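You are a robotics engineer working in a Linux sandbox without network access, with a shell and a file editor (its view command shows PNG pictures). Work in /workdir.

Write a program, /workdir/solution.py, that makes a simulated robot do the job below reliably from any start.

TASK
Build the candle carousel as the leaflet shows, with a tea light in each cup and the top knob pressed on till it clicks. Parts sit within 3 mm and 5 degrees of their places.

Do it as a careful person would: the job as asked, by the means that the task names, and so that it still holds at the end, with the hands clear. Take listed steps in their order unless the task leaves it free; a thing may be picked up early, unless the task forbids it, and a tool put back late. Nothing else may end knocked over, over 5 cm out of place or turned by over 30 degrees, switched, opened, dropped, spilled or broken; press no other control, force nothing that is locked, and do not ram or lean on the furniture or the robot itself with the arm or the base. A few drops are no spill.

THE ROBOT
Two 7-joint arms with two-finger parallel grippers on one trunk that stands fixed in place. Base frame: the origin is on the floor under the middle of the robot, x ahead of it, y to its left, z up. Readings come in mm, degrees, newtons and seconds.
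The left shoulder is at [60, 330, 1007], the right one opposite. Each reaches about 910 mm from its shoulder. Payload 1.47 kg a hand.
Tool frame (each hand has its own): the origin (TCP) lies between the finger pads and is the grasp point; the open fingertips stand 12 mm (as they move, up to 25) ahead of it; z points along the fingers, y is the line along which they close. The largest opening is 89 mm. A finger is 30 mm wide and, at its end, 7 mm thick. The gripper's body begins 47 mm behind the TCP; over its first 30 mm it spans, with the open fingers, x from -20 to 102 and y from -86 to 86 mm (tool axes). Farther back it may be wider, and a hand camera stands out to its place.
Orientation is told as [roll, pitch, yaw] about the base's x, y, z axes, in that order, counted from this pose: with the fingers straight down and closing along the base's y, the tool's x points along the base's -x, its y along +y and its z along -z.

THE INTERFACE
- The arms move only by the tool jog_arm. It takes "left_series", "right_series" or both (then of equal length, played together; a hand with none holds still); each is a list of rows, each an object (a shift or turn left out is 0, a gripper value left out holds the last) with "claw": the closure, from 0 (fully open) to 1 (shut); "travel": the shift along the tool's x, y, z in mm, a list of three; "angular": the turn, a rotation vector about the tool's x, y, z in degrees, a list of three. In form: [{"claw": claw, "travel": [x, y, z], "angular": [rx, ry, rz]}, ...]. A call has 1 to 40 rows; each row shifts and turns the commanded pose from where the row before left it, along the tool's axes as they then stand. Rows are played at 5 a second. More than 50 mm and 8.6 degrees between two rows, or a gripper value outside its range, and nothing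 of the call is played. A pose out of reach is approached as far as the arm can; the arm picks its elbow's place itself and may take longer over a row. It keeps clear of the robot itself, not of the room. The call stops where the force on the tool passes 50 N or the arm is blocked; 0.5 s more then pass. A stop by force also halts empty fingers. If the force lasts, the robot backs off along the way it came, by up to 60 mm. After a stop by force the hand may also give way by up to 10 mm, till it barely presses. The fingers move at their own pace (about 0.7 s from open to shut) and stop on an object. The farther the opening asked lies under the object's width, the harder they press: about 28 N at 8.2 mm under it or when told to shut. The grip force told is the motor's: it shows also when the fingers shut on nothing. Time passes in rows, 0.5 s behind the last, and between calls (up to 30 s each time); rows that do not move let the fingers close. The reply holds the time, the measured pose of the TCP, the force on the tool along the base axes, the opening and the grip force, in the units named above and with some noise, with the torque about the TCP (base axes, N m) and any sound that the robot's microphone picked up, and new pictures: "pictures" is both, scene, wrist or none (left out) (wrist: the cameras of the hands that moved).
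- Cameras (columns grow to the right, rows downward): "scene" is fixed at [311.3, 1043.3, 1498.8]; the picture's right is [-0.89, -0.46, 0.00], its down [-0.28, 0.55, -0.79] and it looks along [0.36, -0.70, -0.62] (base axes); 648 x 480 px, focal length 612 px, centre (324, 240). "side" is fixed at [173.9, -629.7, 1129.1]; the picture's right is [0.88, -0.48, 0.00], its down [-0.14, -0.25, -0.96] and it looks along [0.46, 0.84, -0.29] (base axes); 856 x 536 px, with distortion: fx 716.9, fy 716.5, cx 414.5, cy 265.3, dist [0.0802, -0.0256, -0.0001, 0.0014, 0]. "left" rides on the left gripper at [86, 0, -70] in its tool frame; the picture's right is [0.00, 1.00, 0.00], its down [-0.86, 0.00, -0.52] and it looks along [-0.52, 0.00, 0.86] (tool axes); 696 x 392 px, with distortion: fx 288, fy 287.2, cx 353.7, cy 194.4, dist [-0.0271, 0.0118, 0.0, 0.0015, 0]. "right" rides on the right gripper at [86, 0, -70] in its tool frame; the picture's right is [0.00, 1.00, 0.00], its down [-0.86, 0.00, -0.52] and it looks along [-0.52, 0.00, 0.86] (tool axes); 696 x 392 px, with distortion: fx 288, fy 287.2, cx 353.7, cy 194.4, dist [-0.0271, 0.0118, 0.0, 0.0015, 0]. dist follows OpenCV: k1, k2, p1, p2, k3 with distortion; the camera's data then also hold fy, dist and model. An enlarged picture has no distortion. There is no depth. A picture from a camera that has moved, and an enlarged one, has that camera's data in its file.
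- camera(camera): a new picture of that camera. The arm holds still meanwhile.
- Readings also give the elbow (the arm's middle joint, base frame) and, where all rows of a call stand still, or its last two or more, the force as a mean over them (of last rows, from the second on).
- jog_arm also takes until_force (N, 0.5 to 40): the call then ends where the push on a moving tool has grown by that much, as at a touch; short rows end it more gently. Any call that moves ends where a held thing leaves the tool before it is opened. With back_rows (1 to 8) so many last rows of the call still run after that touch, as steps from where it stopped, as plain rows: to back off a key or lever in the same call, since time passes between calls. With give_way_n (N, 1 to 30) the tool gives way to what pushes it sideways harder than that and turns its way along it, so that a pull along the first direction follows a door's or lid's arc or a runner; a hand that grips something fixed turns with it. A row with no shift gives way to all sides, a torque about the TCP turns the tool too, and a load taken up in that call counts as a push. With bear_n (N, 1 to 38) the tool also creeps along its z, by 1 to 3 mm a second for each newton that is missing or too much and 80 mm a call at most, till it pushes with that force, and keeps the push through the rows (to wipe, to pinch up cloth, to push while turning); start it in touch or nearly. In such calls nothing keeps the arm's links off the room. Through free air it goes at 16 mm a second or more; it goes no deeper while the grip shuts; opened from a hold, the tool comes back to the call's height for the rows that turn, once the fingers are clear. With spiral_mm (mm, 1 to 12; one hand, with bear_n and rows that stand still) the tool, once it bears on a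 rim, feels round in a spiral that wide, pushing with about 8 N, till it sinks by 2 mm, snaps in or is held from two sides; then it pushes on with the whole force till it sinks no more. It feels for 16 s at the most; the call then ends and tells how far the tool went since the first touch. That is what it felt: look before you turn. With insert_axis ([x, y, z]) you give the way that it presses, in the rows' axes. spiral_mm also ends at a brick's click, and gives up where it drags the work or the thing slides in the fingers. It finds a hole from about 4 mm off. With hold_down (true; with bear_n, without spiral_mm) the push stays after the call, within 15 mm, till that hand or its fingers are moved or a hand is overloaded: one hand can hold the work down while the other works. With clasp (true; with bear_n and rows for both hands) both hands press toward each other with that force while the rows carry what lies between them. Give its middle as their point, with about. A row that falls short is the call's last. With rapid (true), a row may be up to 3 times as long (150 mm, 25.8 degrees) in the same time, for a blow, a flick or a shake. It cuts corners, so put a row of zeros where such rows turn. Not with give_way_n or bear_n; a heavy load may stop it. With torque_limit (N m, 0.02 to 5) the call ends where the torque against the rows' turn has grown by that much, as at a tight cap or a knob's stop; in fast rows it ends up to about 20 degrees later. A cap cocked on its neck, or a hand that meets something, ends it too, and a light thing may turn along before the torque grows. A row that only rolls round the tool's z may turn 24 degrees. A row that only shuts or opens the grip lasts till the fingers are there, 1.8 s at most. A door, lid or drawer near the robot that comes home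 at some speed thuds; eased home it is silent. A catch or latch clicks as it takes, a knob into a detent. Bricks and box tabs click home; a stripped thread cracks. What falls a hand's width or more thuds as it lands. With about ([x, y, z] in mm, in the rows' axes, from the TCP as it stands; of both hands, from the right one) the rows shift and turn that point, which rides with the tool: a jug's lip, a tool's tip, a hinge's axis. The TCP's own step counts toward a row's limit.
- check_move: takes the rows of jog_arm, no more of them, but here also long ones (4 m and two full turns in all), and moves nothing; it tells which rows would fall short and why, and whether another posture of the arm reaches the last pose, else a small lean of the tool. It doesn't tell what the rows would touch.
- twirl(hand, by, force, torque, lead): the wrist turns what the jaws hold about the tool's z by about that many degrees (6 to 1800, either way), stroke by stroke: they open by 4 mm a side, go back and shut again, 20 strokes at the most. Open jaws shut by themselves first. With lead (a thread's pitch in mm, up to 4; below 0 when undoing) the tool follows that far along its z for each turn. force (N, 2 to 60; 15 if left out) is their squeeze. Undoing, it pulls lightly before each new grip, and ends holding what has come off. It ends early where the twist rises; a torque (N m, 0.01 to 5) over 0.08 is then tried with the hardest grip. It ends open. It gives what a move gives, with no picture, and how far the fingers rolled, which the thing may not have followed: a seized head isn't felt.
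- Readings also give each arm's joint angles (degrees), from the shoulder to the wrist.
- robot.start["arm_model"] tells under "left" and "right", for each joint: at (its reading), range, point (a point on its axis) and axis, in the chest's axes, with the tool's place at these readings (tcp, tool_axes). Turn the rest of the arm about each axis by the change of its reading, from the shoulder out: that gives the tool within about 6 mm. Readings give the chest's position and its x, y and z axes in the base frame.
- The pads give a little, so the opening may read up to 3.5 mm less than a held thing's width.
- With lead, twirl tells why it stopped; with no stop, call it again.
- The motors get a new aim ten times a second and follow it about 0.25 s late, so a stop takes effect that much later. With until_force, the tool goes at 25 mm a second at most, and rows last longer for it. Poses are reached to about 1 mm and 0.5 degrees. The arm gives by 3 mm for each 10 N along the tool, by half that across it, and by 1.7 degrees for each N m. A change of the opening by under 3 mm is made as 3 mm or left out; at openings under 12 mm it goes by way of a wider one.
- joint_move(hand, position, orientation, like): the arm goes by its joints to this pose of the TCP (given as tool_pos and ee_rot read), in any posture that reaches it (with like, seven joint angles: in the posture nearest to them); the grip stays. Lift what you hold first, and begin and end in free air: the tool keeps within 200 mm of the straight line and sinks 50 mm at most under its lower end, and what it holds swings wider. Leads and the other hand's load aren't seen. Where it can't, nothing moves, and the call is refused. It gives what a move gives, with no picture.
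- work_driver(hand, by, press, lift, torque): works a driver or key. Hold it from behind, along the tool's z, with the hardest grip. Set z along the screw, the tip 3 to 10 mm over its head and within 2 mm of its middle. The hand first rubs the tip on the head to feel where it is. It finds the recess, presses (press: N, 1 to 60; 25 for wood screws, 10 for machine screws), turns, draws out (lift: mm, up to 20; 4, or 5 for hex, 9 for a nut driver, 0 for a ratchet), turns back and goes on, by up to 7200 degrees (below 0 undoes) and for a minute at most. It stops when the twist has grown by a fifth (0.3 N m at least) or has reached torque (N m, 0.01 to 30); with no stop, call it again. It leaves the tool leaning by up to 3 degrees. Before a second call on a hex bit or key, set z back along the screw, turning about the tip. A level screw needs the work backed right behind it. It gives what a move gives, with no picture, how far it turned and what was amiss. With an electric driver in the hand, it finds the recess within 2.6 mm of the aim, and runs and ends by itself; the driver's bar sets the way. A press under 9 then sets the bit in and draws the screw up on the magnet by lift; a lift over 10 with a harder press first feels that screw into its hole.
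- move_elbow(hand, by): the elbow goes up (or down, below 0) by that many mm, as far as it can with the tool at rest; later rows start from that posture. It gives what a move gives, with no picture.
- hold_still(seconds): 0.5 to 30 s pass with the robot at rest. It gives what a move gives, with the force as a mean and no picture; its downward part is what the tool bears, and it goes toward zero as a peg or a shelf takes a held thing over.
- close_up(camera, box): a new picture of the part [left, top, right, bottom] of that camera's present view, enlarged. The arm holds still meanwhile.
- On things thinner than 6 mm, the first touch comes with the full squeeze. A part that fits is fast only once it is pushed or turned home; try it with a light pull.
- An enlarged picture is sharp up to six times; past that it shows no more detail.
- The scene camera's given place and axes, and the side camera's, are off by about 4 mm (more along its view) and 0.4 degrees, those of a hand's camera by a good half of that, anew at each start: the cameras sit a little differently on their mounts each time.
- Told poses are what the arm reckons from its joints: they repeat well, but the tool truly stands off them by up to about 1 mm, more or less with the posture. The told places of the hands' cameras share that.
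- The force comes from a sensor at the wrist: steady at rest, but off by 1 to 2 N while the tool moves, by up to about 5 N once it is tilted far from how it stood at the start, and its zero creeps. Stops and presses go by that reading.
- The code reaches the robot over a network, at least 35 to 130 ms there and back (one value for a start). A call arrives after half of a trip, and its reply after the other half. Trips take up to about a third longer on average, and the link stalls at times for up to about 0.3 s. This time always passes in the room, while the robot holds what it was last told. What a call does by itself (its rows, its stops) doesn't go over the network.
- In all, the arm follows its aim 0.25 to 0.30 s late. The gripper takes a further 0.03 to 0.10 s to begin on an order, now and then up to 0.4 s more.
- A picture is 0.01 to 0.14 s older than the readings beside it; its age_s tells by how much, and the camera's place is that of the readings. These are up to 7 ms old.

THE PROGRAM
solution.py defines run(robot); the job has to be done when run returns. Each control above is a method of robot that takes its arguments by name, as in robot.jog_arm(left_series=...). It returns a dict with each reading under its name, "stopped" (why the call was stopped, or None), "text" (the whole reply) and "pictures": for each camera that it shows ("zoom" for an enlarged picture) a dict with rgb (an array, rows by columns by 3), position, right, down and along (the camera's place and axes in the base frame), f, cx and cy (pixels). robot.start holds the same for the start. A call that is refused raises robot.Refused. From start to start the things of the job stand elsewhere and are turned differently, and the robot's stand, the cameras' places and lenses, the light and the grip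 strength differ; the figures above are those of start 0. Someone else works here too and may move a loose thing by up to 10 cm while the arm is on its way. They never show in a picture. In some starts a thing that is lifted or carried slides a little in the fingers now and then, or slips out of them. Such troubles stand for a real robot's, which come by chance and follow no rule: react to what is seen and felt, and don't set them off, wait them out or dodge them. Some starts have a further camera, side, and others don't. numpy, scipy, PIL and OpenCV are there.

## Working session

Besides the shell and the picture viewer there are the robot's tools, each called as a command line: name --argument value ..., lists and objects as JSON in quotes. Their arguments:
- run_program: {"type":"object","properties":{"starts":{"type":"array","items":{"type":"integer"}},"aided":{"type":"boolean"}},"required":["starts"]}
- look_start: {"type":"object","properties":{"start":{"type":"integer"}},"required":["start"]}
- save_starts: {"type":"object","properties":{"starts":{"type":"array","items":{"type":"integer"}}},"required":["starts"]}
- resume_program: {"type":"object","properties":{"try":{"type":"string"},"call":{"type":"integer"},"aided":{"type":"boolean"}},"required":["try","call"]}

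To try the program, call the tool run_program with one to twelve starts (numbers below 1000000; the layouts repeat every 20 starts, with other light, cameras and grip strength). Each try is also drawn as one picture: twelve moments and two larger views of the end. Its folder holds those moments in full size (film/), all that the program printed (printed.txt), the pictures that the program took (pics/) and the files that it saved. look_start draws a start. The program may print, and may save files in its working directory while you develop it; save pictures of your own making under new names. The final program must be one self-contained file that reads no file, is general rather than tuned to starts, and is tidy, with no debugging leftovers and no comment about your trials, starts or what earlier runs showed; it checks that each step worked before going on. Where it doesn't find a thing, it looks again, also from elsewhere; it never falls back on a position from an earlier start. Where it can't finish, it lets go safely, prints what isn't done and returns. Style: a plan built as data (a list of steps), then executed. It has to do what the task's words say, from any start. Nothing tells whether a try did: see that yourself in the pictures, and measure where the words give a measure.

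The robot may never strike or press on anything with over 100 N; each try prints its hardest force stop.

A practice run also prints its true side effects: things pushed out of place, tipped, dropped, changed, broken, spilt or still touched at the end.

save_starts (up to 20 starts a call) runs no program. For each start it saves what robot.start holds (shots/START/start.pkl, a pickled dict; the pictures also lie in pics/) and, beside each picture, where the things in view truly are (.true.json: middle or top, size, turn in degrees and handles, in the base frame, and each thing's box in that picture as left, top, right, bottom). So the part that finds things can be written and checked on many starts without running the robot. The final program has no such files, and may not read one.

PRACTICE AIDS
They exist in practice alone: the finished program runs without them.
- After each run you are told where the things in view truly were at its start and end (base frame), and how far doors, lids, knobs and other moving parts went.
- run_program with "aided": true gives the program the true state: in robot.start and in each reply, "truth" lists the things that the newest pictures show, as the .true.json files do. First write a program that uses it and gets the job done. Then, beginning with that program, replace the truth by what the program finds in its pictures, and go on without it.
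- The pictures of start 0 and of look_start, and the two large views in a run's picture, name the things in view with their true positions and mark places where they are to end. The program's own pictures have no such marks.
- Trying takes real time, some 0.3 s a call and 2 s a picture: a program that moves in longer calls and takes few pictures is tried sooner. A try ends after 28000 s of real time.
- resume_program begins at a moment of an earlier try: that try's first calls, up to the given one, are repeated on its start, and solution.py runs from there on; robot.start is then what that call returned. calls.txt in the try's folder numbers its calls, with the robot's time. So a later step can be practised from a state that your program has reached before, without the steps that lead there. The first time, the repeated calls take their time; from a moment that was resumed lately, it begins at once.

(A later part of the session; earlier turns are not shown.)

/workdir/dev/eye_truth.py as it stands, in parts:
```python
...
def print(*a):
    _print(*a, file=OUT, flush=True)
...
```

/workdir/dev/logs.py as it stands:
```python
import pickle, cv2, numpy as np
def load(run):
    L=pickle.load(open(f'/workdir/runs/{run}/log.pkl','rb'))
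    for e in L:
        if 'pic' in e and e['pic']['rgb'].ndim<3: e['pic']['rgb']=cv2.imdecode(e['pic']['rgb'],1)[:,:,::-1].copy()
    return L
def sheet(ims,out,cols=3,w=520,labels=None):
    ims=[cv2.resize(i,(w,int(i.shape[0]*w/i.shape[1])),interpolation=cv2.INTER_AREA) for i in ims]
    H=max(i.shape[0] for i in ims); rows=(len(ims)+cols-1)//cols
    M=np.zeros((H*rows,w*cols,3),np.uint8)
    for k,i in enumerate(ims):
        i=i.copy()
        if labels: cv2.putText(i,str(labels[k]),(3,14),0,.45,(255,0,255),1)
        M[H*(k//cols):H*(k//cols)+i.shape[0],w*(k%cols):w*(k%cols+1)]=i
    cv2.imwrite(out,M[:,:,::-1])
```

View /workdir/runs/014_start9/film.png

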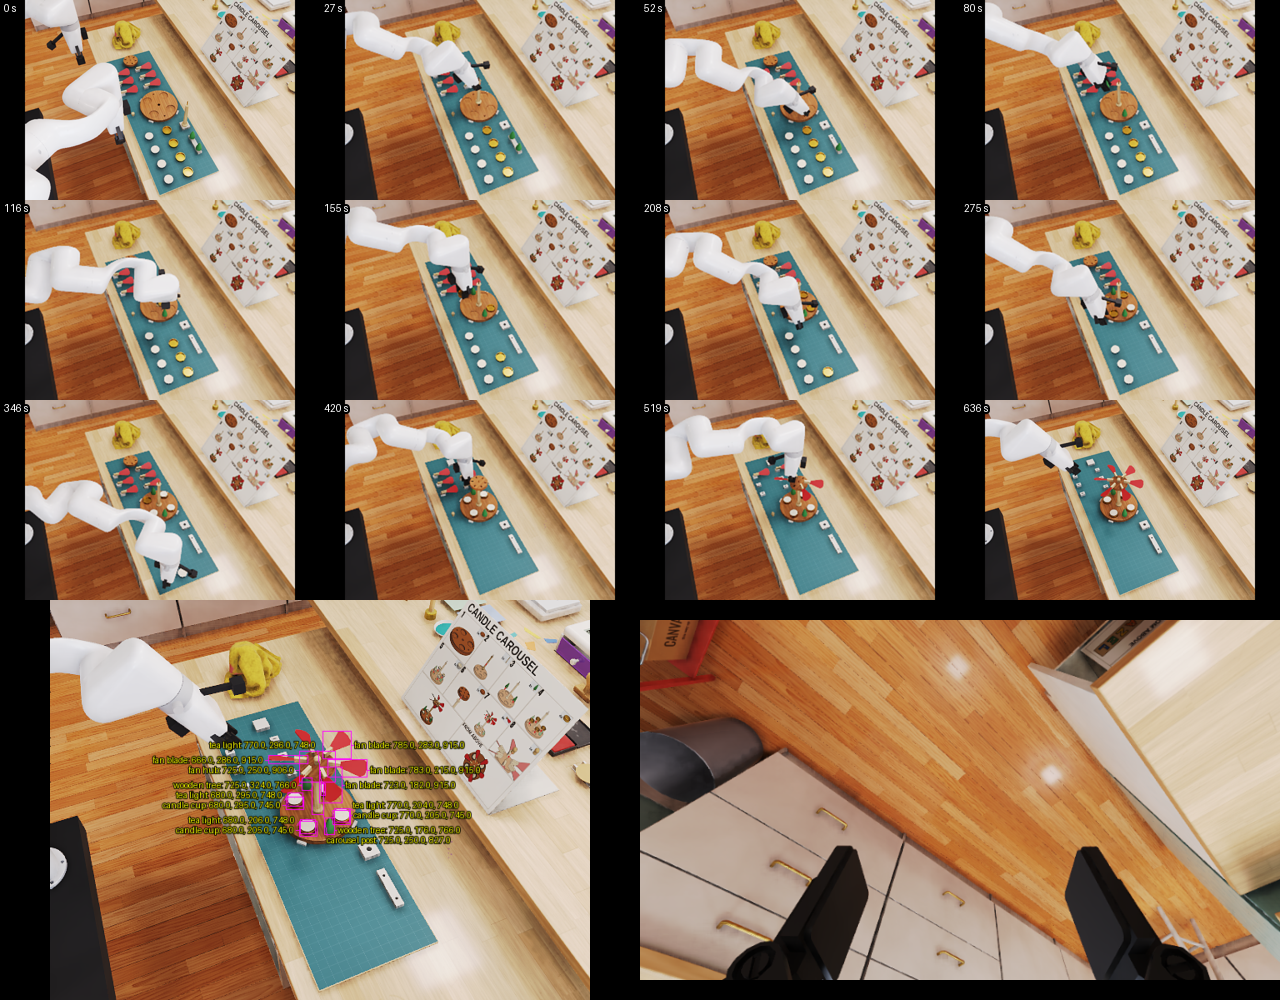

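```bash
cd /workdir && head -16 runs/014_start18/out.txt | cut -c1-150; grep -n "post" runs/014_start18/out.txt | cut -c1-120 | tail -5; grep -B1 -A12 "^cup" runs/014_start13/out.txt | head -14 | cut -c1-130; python3 - <<'E'
import sys; sys.path.insert(0,'dev')
from logs import *
L=load('014_start18')
for i,e in enumerate(L[:60]):
    t=[x for x in (e['truth'] or []) if 'post' in x['name']]
    if t and (t[0]['tilt']>1): print(i,e['tag'],e['clock'],t[0]['centre'],t[0]['tilt']); break
lab=lambda i,e:(i,e['tag'][0],e['things'][e['tag'][1]][0] if len(e['tag'])>1 and e['things'] else '')
sel=[5,6,7,8,9,13]
sheet([L[i]['pic']['rgb'] for i in sel],'/tmp/a.png',3,500,[lab(i,L[i]) for i in sel])
E
```

```text
post from [795.  95. 740.] to [725. 250. 744.] tilt 26 ease 14.0 t 10.1
    route [14.] 0.1
    hover post truth-mine [ 0.   0.  -0.5] yaw -90.0 0.0 tilt 0
    gripped 15.0 [ 1.3 -0.6  0.4] [16. 47.  2. 74. -2. 33.  1.]
    gripped post truth-mine [2.  1.  1.5] yaw -94.0 -17.7 tilt 1
    place [713.1 250.2 873.9  -6.8  26.2] 14.0
    route [10.] 0.2
    held post truth-mine [-0.3  0.1 -0.2] yaw -83.0 -6.8 tilt 1
    host base no truth
    entry error [-0.3  0.5  0.1] [  7.  26.  -0. 106.   0.  22.  -0.] [0.9 0.5 0. ]
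    lowered True gap 12.3 [0.1 0.5] [0.8 0.4 1.2] {}
    lowered True gap 11.8 [3.  0.3] [0.6 0.5 1.2] {}
    seated post truth-mine [-1.9  0.1 -0.5] yaw -83.0 -6.7 tilt 3
    placed post far [119.   41.  -82.5]
tree from [795.  17. 738.] to [725. 176. 744.] tilt 28 ease 13.6 t 35.9
    route [14. 14.] 0.2
8:    held post truth-mine [-0.3  0.1 -0.2] yaw -83.0 -6.8 tilt 1
13:    seated post truth-mine [-1.9  0.1 -0.5] yaw -83.0 -6.7 tilt 3
14:    placed post far [119.   41.  -82.5]
154:    host post far [117.   59.  -83.5]
249:MOVED {'name': 'carousel post', 'centre': [842.0, 313.0, 744.0], 'size': [30.0, 30.0, 192.0], 'yaw': 99.0, 'tilt': 1
    placed tree truth-mine [-1.   1.  -0.5] yaw -92.0 0.0 tilt 0
cup from [705. 100. 726.] to [770. 205. 739.] tilt 12 ease 7.6 t 91.4
    route [13. 14.] 1.8
    hover cup truth-mine [ 0.   0.  -0.5] yaw -90.0 0.0 tilt 0
    gripped 42.0 [ 0.  -0.1  0. ] [  9.  51.  12.  80.  -6.  39. -27.]
    gripped cup truth-mine [0.  0.  0.5] yaw -90.0 -47.6 tilt 0
    place [770.8 208.2 770.6  74.1  11.9] 7.1
    route [14.  13.9  8.4] 7.8
    held cup truth-mine [-0.1 -0.8 -0.2] yaw 31.0 74.1 tilt 0
    host base no truth
    entry error [-0.3 -0.8  0.2] [ 20.  71. -18.  39.   6.  71.  86.] [-0.2  0.  -0.3]
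    lowered True gap 3.9 [ 0.5 -0.4] [0.  0.2 0.4] {}
    lowered False gap 3.4 [ 0.3 -0.2] [-2.4  1.7  6. ] {}
    seated cup truth-mine [ 0.5 -0.7  0.1] yaw 31.0 74.1 tilt 5
8 ('seated', 1) 32.5 [727.0, 250.0, 839.0] 3
```

View /tmp/a.png

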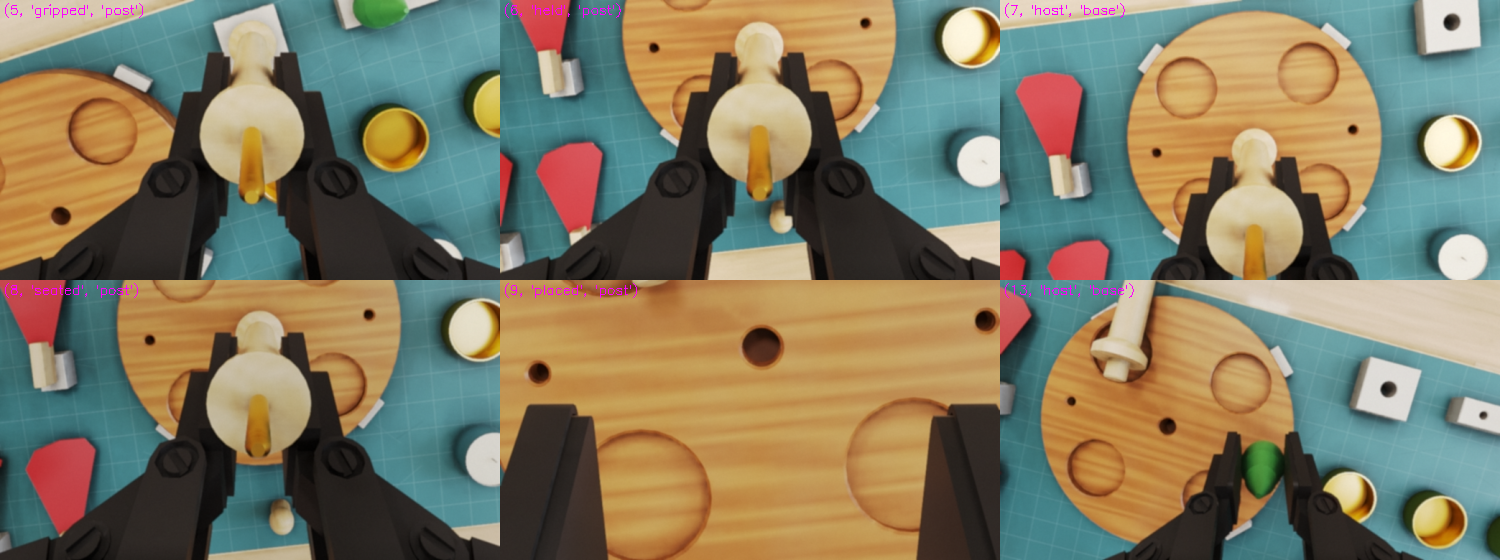

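```bash
cd /workdir && ls -la . dev runs && cat dev/core.py
```

```text
.:
total 64
drwxr-xr-x  7 agent agent  4096 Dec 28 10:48 .
drwxr-xr-x 22 root  root   4096 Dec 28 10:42 ..
drwxr-xr-x  2 agent agent  4096 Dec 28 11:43 dev
drwxr-xr-x  2 agent agent  4096 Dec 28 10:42 pics
drwxr-xr-x 32 agent agent  4096 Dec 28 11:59 runs
drwxr-xr-x 22 agent agent  4096 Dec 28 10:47 shots
-rw-r--r--  1 agent agent 33582 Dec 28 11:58 solution.py
drwxr-xr-x  3 agent agent  4096 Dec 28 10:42 start0

dev:
total 76
drwxr-xr-x 2 agent agent  4096 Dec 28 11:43 .
drwxr-xr-x 7 agent agent  4096 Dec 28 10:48 ..
-rw-r--r-- 1 agent agent  2589 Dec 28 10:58 coll.py
-rw-r--r-- 1 agent agent 18382 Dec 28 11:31 core.py
-rw-r--r-- 1 agent agent  3841 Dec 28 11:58 eye_truth.py
-rw-r--r-- 1 agent agent  1686 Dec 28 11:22 fake.py
-rw-r--r-- 1 agent agent 11359 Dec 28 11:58 job.py
-rw-r--r-- 1 agent agent  2345 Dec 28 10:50 kin.py
-rw-r--r-- 1 agent agent  4102 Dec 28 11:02 lib0.py
-rw-r--r-- 1 agent agent   735 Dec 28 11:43 logs.py
-rw-r--r-- 1 agent agent   521 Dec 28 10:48 mont.py
-rw-r--r-- 1 agent agent  2218 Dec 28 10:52 vis.py

runs:
total 128
drwxr-xr-x 32 agent agent 4096 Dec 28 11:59 .
drwxr-xr-x  7 agent agent 4096 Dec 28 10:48 ..
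drwxr-xr-x  4 agent agent 4096 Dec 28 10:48 002_start0
drwxr-xr-x  4 agent agent 4096 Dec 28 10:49 003_start0
drwxr-xr-x  4 agent agent 4096 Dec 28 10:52 004_start0
drwxr-xr-x  4 agent agent 4096 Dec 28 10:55 005_start0
drwxr-xr-x  4 agent agent 4096 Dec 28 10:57 006_start1
drwxr-xr-x  4 agent agent 4096 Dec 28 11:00 007_start0
drwxr-xr-x  4 agent agent 4096 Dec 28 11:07 008_start0
drwxr-xr-x  4 agent agent 4096 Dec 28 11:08 009_start2
drwxr-xr-x  4 agent agent 4096 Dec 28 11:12 010_start0
drwxr-xr-x  4 agent agent 4096 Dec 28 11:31 011_start0
drwxr-xr-x  4 agent agent 4096 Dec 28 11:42 012_start1
drwxr-xr-x  4 agent agent 4096 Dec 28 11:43 012_start2
drwxr-xr-x  4 agent agent 4096 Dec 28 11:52 013_start3
drwxr-xr-x  4 agent agent 4096 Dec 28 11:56 013_start4
drwxr-xr-x  4 agent agent 4096 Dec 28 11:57 013_start5
drwxr-xr-x  4 agent agent 4096 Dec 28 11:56 013_start6
drwxr-xr-x  4 agent agent 4096 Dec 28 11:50 013_start7
drwxr-xr-x  4 agent agent 4096 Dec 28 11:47 013_start8
drwxr-xr-x  4 agent agent 4096 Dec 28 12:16 014_start10
drwxr-xr-x  4 agent agent 4096 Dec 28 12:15 014_start11
drwxr-xr-x  4 agent agent 4096 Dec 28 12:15 014_start12
drwxr-xr-x  4 agent agent 4096 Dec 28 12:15 014_start13
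drwxr-xr-x  4 agent agent 4096 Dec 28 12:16 014_start14
drwxr-xr-x  4 agent agent 4096 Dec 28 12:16 014_start15
drwxr-xr-x  4 agent agent 4096 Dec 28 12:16 014_start16
drwxr-xr-x  4 agent agent 4096 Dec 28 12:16 014_start17
drwxr-xr-x  4 agent agent 4096 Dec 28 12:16 014_start18
drwxr-xr-x  4 agent agent 4096 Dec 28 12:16 014_start19
drwxr-xr-x  4 agent agent 4096 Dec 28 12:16 014_start8
drwxr-xr-x  4 agent agent 4096 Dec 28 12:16 014_start9
"""Builds the candle carousel with the left arm, guided by the camera on that hand.

Lengths are in mm, angles in degrees. A frame is a 4 x 4 matrix. A stance of the hand is
[x, y, z, heading, tilt]: the hand's camera side faces the heading, and the fingers lean that
way by the tilt. The hand's own frame has x toward the camera and z up along the fingers.
"""
import itertools
from dataclasses import dataclass
from functools import cached_property

import cv2
import numpy as np
from scipy import ndimage
from scipy.sparse.csgraph import dijkstra
from scipy.spatial.transform import Rotation


class Setback(Exception):
    """A step did not work as meant; it may be tried again."""


# ---------------------------------------------------------------------------- geometry

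def frame(x=0.0, y=0.0, z=0.0, yaw=0.0, pitch=0.0, roll=0.0):
    (cy, cp, cr), (sy, sp, sr) = (f(np.radians([yaw, pitch, roll])) for f in (np.cos, np.sin))
    return np.array([[cy * cp, cy * sp * sr - sy * cr, cy * sp * cr + sy * sr, x],
                     [sy * cp, sy * sp * sr + cy * cr, sy * sp * cr - cy * sr, y],
                     [-sp, cp * sr, cp * cr, z],
                     [0.0, 0.0, 0.0, 1.0]])


def apply(matrix, points):
    return np.asarray(points) @ matrix[:3, :3].T + matrix[:3, 3]


inverse = np.linalg.inv
norm = np.linalg.norm


def wrap(angle, period=360.0):
    return (angle + period / 2) % period - period / 2


def yaw_of(matrix):
    return np.degrees(np.arctan2(matrix[1, 0], matrix[0, 0]))


def lean_of(matrix):
    return np.degrees(np.arccos(np.clip(matrix[2, 2], -1, 1)))


def upright(matrix, yaw=None):
    return frame(*matrix[:3, 3], yaw_of(matrix) if yaw is None else yaw)


def hand_frame(stance):
    return frame(*stance[:4], -stance[4])


def shifted(stance, ahead=0.0, left=0.0, up=0.0):
    """The stance moved level along and across its heading, and up."""
    return np.r_[apply(frame(*stance[:4]), [ahead, left, up]), stance[3:]]


def slab(x0, x1, y0, y1, z0, z1, radius=0.0):
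    """An upright prism with rounded corners: middle, half sizes, corner radius."""
    low, high = np.array([x0, y0, z0], float), np.array([x1, y1, z1], float)
    return np.r_[(low + high) / 2, abs(high - low) / 2, radius]


def disc(radius, z0, z1):
    return slab(-radius, radius, -radius, radius, z0, z1, radius)


def distance(prisms, points):
    """Signed distance of each point from each prism."""
    radius = prisms[:, 6]
    x, y, z = (abs(points[:, None, i] - prisms[:, i]) - prisms[:, 3 + i] for i in range(3))
    x, y = x + radius, y + radius
    side = np.hypot(np.maximum(x, 0), np.maximum(y, 0)) + np.minimum(np.maximum(x, y), 0) - radius
    return np.hypot(np.maximum(side, 0), np.maximum(z, 0)) + np.minimum(np.maximum(side, z), 0)


def outline(prism, count=32):
    """Points round the prism's lower and upper edge."""
    angle = (np.arange(count) + 0.5) * 2 * np.pi / count
    way = np.c_[np.cos(angle), np.sin(angle)]
    ring = np.sign(way) * (prism[3:5] - prism[6]) + way * prism[6]
    return np.vstack([np.c_[ring, np.full(count, z)] for z in (-prism[5], prism[5])]) + prism[:3]


def skin(prism):
    """Points spread over the prism's sides and top."""
    spacing = 4.0 + prism[3:5].min() / 15
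    grid = np.meshgrid(*(np.linspace(-h, h, 2 + int(2 * h / spacing)) for h in prism[3:6]))
    points = np.stack(grid, -1).reshape(-1, 3)
    core = np.clip(points[:, :2], prism[6] - prism[3:5], prism[3:5] - prism[6])
    out = points[:, :2] - core
    length = norm(out, axis=1, keepdims=True)
    points[:, :2] = core + out * np.minimum(1, prism[6] / np.maximum(length, 1e-9))
    side = distance(np.r_[0, 0, 0, prism[3:5], np.inf, prism[6]][None], points)[:, 0]
    keep = (side > -0.01) | (points[:, 2] > prism[5] - 0.01)
    return points[keep & (length[:, 0] < prism[6] + spacing)] + prism[:3]


# ---------------------------------------------------------------------------- the kit

@dataclass(frozen=True, eq=False)
class Kind:
    """A kind of part. Its origin lies on its axis, in the face that it is seated on."""
    name: str
    count: int
    shape: tuple            # prisms that enclose it
    period: float = 0.0     # turn after which it looks the same; 0 for a round part
    width: float = 0.0      # where the pads take it
    pad_low: float = 0.0    # height of the pads' lowest point
    pad_x: float = 0.0      # where its axis crosses the tip of a tilted pad
    gape: float = 0.0       # how much wider the fingers stand as they come for it
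    let_go: float = 8.0     # and as they leave it
    tilts: tuple = ()       # the hand's tilts that suit it, best first
    depth: float = 0.0      # how far it sinks into or over its seat
    tip: float = 0.0        # height of the end that enters first

    @cached_property
    def prisms(self):
        return np.array(self.shape)

    @cached_property
    def points(self):
        return np.vstack([skin(prism) for prism in self.shape])

    @property
    def top(self):
        return (self.prisms[:, 2] + self.prisms[:, 5]).max()


LEVEL = (0, 4, 8, 12, 16, 20, 24, 28)
BASE = Kind("base", 1, (disc(95, -18, 0),), period=180)
POST = Kind("post", 1, (disc(6, -12, 0), disc(15, 0, 10), disc(8.8, 10, 146), disc(11, 146, 155),
                        disc(2, 155, 179)),
            width=15, pad_low=103, pad_x=0.5, gape=28, let_go=24, tilts=(26, 30), depth=12, tip=-12)
TREE = Kind("tree", 2, (disc(3, -11, 0), disc(6, 0, 7), disc(13, 7, 24), disc(10.5, 24, 38),
                        disc(7, 38, 48), disc(3.5, 48, 56)),
            width=26, pad_low=3.5, pad_x=-6, gape=16, tilts=(28, 32, 24, 36), depth=11, tip=-11)
CUP = Kind("cup", 4, (disc(21.5, 0, 13),),
           width=42.5, pad_low=6, pad_x=-7, gape=18, tilts=LEVEL, depth=5)
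LIGHT = Kind("tea light", 4, (disc(19, 0, 16),),
             width=37.6, pad_low=9.5, pad_x=-7, gape=18, tilts=LEVEL, depth=12)
HUB = Kind("hub", 1, (disc(40.5, 0, 14),), period=60,
           width=81, pad_low=-2, gape=8, tilts=(16, 12, 20, 8, 24, 4, 0), depth=24)
BLADE = Kind("blade", 6, (slab(-5, 5, -2, 2, -12, 0), slab(-7, 22, -4, 4, 0, 14),
                          slab(22, 45, -11, 11, -1, 15), slab(45, 83, -18, 18, -6, 20, 8)),
             period=360, width=8, pad_low=2.5, pad_x=-1, gape=16, let_go=5, tilts=LEVEL, depth=12, tip=-12)
KNOB = Kind("knob", 1, (disc(7, 0, 7), disc(8.5, 7, 22.5)),
            width=17, pad_low=9.5, gape=18, let_go=5, tilts=LEVEL, depth=10)
KINDS = (BASE, POST, TREE, CUP, LIGHT, HUB, BLADE, KNOB)


@dataclass(eq=False)
class Thing:
    """A part in the room. Once it has a host, its place is given in the host's frame."""
    kind: Kind
    place: np.ndarray
    host: "Thing" = None
    seat: int = None

    @property
    def pose(self):
        return self.place if self.host is None else self.host.pose @ self.place

    @property
    def position(self):
        return self.pose[:3, 3]

    def put(self, pose):
        self.place = pose if self.host is None else inverse(self.host.pose) @ pose


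# ---------------------------------------------------------------------------- the hand

FULL_OPENING = 88.8
TOOL_TO_HAND = np.diag([1.0, -1.0, -1.0, 1.0])
READING_ZERO = np.diag([-1.0, 1.0, -1.0])
HOUSING = (slab(-27, 27, -50, 50, 47, 70, 13), slab(-31, 31, -50, 50, 70, 95, 17),
           slab(-34, 34, -49, 49, 95, 118, 24), slab(-37.5, 37.5, -48, 48, 118, 150, 32),
           disc(37.5, 150, 185), slab(-10, 10, -52, 52, 150, 180),
           slab(-120, 46, -46, 46, 185, 290, 46), slab(-57, -32, -17, 17, 82, 120),
           slab(30, 60, -7, 7, 104, 130), slab(58, 82, -7, 7, 88, 114),
           slab(74, 109, -14, 14, 66, 102))


def fingertip(width):
    """How far the fingertips stand ahead of the TCP at this opening."""
    return np.sqrt(55.0 ** 2 - (width / 2 - 8.9) ** 2) - 30.04


def fingers(width):
    tip, half = -fingertip(width), width / 2
    one = np.array([slab(-16, 16, half, half + 7, tip, tip + 40),
                    slab(-8, 8, half + 7, half + 13, tip + 8, tip + 40),
                    slab(-15, 15, half, half + 30, tip + 40, tip + 66),
                    slab(-7, 7, half, min(half + 51, 86), 38, 80)])
    return np.vstack([one, one * [1, -1, 1, 1, 1, 1, 1]])


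def grip_for(kind, tilt):
    """The upright part's frame in the frame of a hand that holds it at this tilt."""
    corner = 4.0
    cross = kind.pad_x if kind.period else kind.pad_x * min(1.0, tilt / 12)
    height = kind.pad_low + corner + (16 - corner + cross) * np.sin(np.radians(tilt))
    return frame(cross, 0, corner - fingertip(kind.width), pitch=tilt) @ frame(z=-height)


class Reach:
    """Which stances the left arm takes with its elbow up and its wrist well bent."""
    UPPER_ARM, FOREARM, FOREARM_SLANT = 297.7, 351.2, 12.75
    WRIST_BACK, WRIST_OFFSET, ROLL_RANGE, LEAST_BEND = 247.0, 76.0, 160.0, 8.0

    def __init__(self, start):
        point = start["arm_model"]["left"]["point"][1]
        self.shoulder = np.array(start["chest position"]) + point @ np.array(start["chest axes"])

    def bearing(self, position):
        return np.degrees(np.arctan2(*(position[:2] - self.shoulder[:2])[::-1]))

    def stance_of(self, matrix):
        bearing = self.bearing(matrix[:3, 3])
        return np.r_[matrix[:3, 3], bearing + wrap(yaw_of(matrix) - bearing),
                     np.degrees(np.arcsin(matrix[2, 0]))]

    def spare(self, stance):
        """How far the stance lies within the arm's stretch, wrist bend and roll."""
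        back = hand_frame(stance)[:3, 2]
        wrist = stance[:3] + self.WRIST_BACK * back - self.shoulder
        across = wrist - (wrist @ back) * back
        wrist = wrist - self.WRIST_OFFSET * across / norm(across)
        span = norm(wrist)
        cosine = (self.FOREARM ** 2 + span ** 2 - self.UPPER_ARM ** 2) / (2 * self.FOREARM * span)
        slope = np.degrees(np.arccos(np.clip(cosine, -1, 1)) - np.arcsin(wrist[2] / span))
        roll = stance[3] - self.bearing(stance)
        bend = 90 - slope - self.FOREARM_SLANT - stance[4] * np.cos(np.radians(roll))
        return min(self.UPPER_ARM + self.FOREARM - span, 3 * (bend - self.LEAST_BEND),
                   3 * (self.ROLL_RANGE - abs(roll)))


class Space:
    """The room that the hand, at one opening and with its load, has among the things."""
    NARROW, ROOMY, HORIZON = 4.0, 14.0, 40.0

    def __init__(self, reach, things, width, load=None):
        self.reach = reach
        self.points = np.vstack([apply(thing.pose, thing.kind.points) for thing in things])
        self.bodies = [(np.vstack([fingers(width), HOUSING]), np.eye(4))]
        if load is not None:
            self.bodies.append((load.kind.prisms, load.place))

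    def clearance(self, stance, horizon=ROOMY):
        least = horizon
        for prisms, place in self.bodies:
            points = apply(inverse(hand_frame(stance) @ place), self.points)
            low = (prisms[:, :3] - prisms[:, 3:6]).min(0) - horizon
            high = (prisms[:, :3] + prisms[:, 3:6]).max(0) + horizon
            points = points[((points > low) & (points < high)).all(1)]
            least = distance(prisms, points).min(initial=least)
        return least

    def ease(self, stances):
        """The least room along these stances, to the things and to the limits of the arm."""
        least = min(self.ROOMY, *(2.0 + self.reach.spare(stance) for stance in stances))
        return least if least < 2 else min(least, *(self.clearance(stance) for stance in stances))

    @staticmethod
    def sweep(a, b):
        """The farthest that a point of the hand travels between two stances."""
        step = abs(b - a)
        return norm(step[..., :3], axis=-1) + 2.0 * step[..., 3] + 3.5 * step[..., 4]

    def narrowest(self, a, b, floor):
        """The least clearance on the straight way between two stances; 0 if under the floor."""
        length, done, least = max(self.sweep(a, b), 1.0), 0.0, self.ROOMY
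        if any(self.reach.spare(a + (b - a) * share) < -1 for share in (0.2, 0.4, 0.6, 0.8)):
            return 0.0
        while done < length:
            room = self.clearance(a + (b - a) * done / length, self.HORIZON)
            least = min(least, room)
            if least < floor:
                return 0.0
            done += max(room - least, 6.0)
        return least

    def route(self, start, goal):
        """Legs (stance, clearance) of a short, roomy way, by places round its two ends."""
        offsets = np.array(list(itertools.product((0, -60, -130), (0, -80, 80),
                                                  (0, 35, 70, 130, 200), (0,), (0, 16))))[1:]
        chance = np.random.default_rng(0)
        for _ in range(4):
            nodes = [start, goal]
            for end, offset in itertools.product((start, goal), offsets):
                node = end + np.r_[apply(frame(yaw=self.reach.bearing(end)), offset[:3]), offset[3:]]
                if node[4] <= 36 and self.ease([node]) >= self.NARROW + 3:
                    nodes.append(node)
            legs = self.search(np.array(nodes))
            if legs:
                return legs
            offsets = chance.uniform((-140, -140, 0, -30, -6), (40, 140, 200, 30, 20), (200, 5))
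        raise Setback("no free way for the hand")

    def search(self, nodes):
        """The cheapest way from node 0 to node 1. Legs are checked only as they come into play."""
        rooms = np.array([self.clearance(node) for node in nodes])
        room = np.minimum(rooms[:, None], rooms)
        floor = np.clip(room - 1, 0.1, self.NARROW)
        length = self.sweep(nodes[:, None], nodes[None])
        checked = set()
        while len(checked) < 600:
            cost = np.where(room > 0, 80 + length * (1 + (self.ROOMY - room) ** 2 / 30), np.inf)
            total, onward = dijkstra(cost, indices=1, return_predecessors=True)
            if np.isinf(total[0]):
                break
            way = [0]
            while way[-1] != 1:
                way.append(onward[way[-1]])
            legs = list(zip(way, way[1:]))
            unchecked = [leg for leg in legs if leg not in checked]
            if not unchecked:
                return [(nodes[j], room[i, j]) for i, j in legs]
            for i, j in unchecked:
                ends = nodes[sorted((i, j), key=lambda node: rooms[node])]
                room[i, j] = room[j, i] = self.narrowest(*ends, floor[i, j])
                checked.add((i, j))
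        return None


class Arm:
    """The left arm. Rows are relative, so it keeps track of the stance that it has commanded."""
    MOST_ROWS = 40

    def __init__(self, robot):
        self.robot = robot
        self.reach = Reach(robot.start)
        self.read(robot.start)
        self.aim, self.readings = self.pose, 1

    def read(self, reply):
        turn = Rotation.from_euler("xyz", reply["left_ee_rot"], degrees=True).as_matrix()
        tool = frame(*reply["left_tool_pos"])
        tool[:3, :3] = turn @ READING_ZERO
        self.pose = tool @ TOOL_TO_HAND
        self.width = reply["left_width"]
        self.force = np.array(reply["left_ft_force"])
        self.reply = reply

    @property
    def stance(self):
        return self.reach.stance_of(self.aim)

    @property
    def height(self):
        return self.pose[2, 3]

    def unfold(self, stance):
        """Goes to the stance by the joints, into a posture with the wrist's roll in mid range."""
        turn = Rotation.from_matrix((hand_frame(stance) @ TOOL_TO_HAND)[:3, :3] @ READING_ZERO)
        self.read(self.robot.joint_move(hand="left", position=stance[:3].tolist(),
                                        orientation=turn.as_euler("xyz", degrees=True).tolist(),
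                                        like=[0, 0, 0, 120, 0, 40, 0]))
        self.aim, self.readings = self.pose, 1

    def jog(self, rows, **options):
        """Plays the rows and tells why they ended early, if they did."""
        self.read(self.robot.jog_arm(left_series=rows, **options))
        short = [key for key in self.reply if "out of reach" in key]
        return self.reply["stopped"] or (short[0] if short else None)

    def play(self, stances, width=None, **options):
        """Commands one row for each stance."""
        rows, aim = [], self.aim
        for stance in stances:
            step = TOOL_TO_HAND @ inverse(aim) @ hand_frame(stance) @ TOOL_TO_HAND
            turn = Rotation.from_matrix(step[:3, :3]).as_rotvec(degrees=True)
            rows.append({"travel": step[:3, 3].tolist(), "angular": turn.tolist()})
            aim = hand_frame(stance)
        if width is not None:
            rows[0]["claw"] = self.closure(width)
        stop = self.jog(rows, **options)
        self.aim = aim
        return stop

    def move(self, goal, stride=26.0, width=None):
        """A straight, eased move through free air."""
        start = self.stance
        step = goal - start
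        count = int(max(norm(step[:3]) / stride, norm(step[3:]) / min(5.4, stride / 3))) + 1
        share = np.arange(1, count + 1) / count
        stances = start + step * (share ** 2 * (3 - 2 * share))[:, None]
        for first in range(0, count, self.MOST_ROWS):
            stop = self.play(stances[first:first + self.MOST_ROWS], width)
            if stop:
                self.aim, self.readings = self.pose, 1
                raise Setback(stop)
        self.readings += 1
        gain = max(0.2, 1 / self.readings)
        error = inverse(self.aim) @ self.pose
        turn = Rotation.from_matrix(error[:3, :3]).as_rotvec(degrees=True)
        self.aim = self.aim @ frame(*gain * error[:3, 3], *gain * turn[::-1])

    def lower(self, height, force, stride):
        """Goes straight down to this height, or till it meets the force; tells if it met it."""
        start = self.stance
        count = min(int(abs(start[2] - height) / stride) + 1, self.MOST_ROWS)
        stances = np.linspace(start, np.r_[start[:2], height, start[3:]], count + 1)[1:]
        stop = self.play(stances, until_force=force)
        if stop:
            self.aim[2, 3], self.readings = self.height, 0
            if "as much as was asked" not in stop:
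                self.aim = self.pose
                raise Setback(stop)
        return bool(stop)

    @staticmethod
    def closure(width):
        return float(np.clip(1 - width / 89.5, 0, 1))

    def grip(self, width):
        self.jog([{"claw": self.closure(width)}])
```

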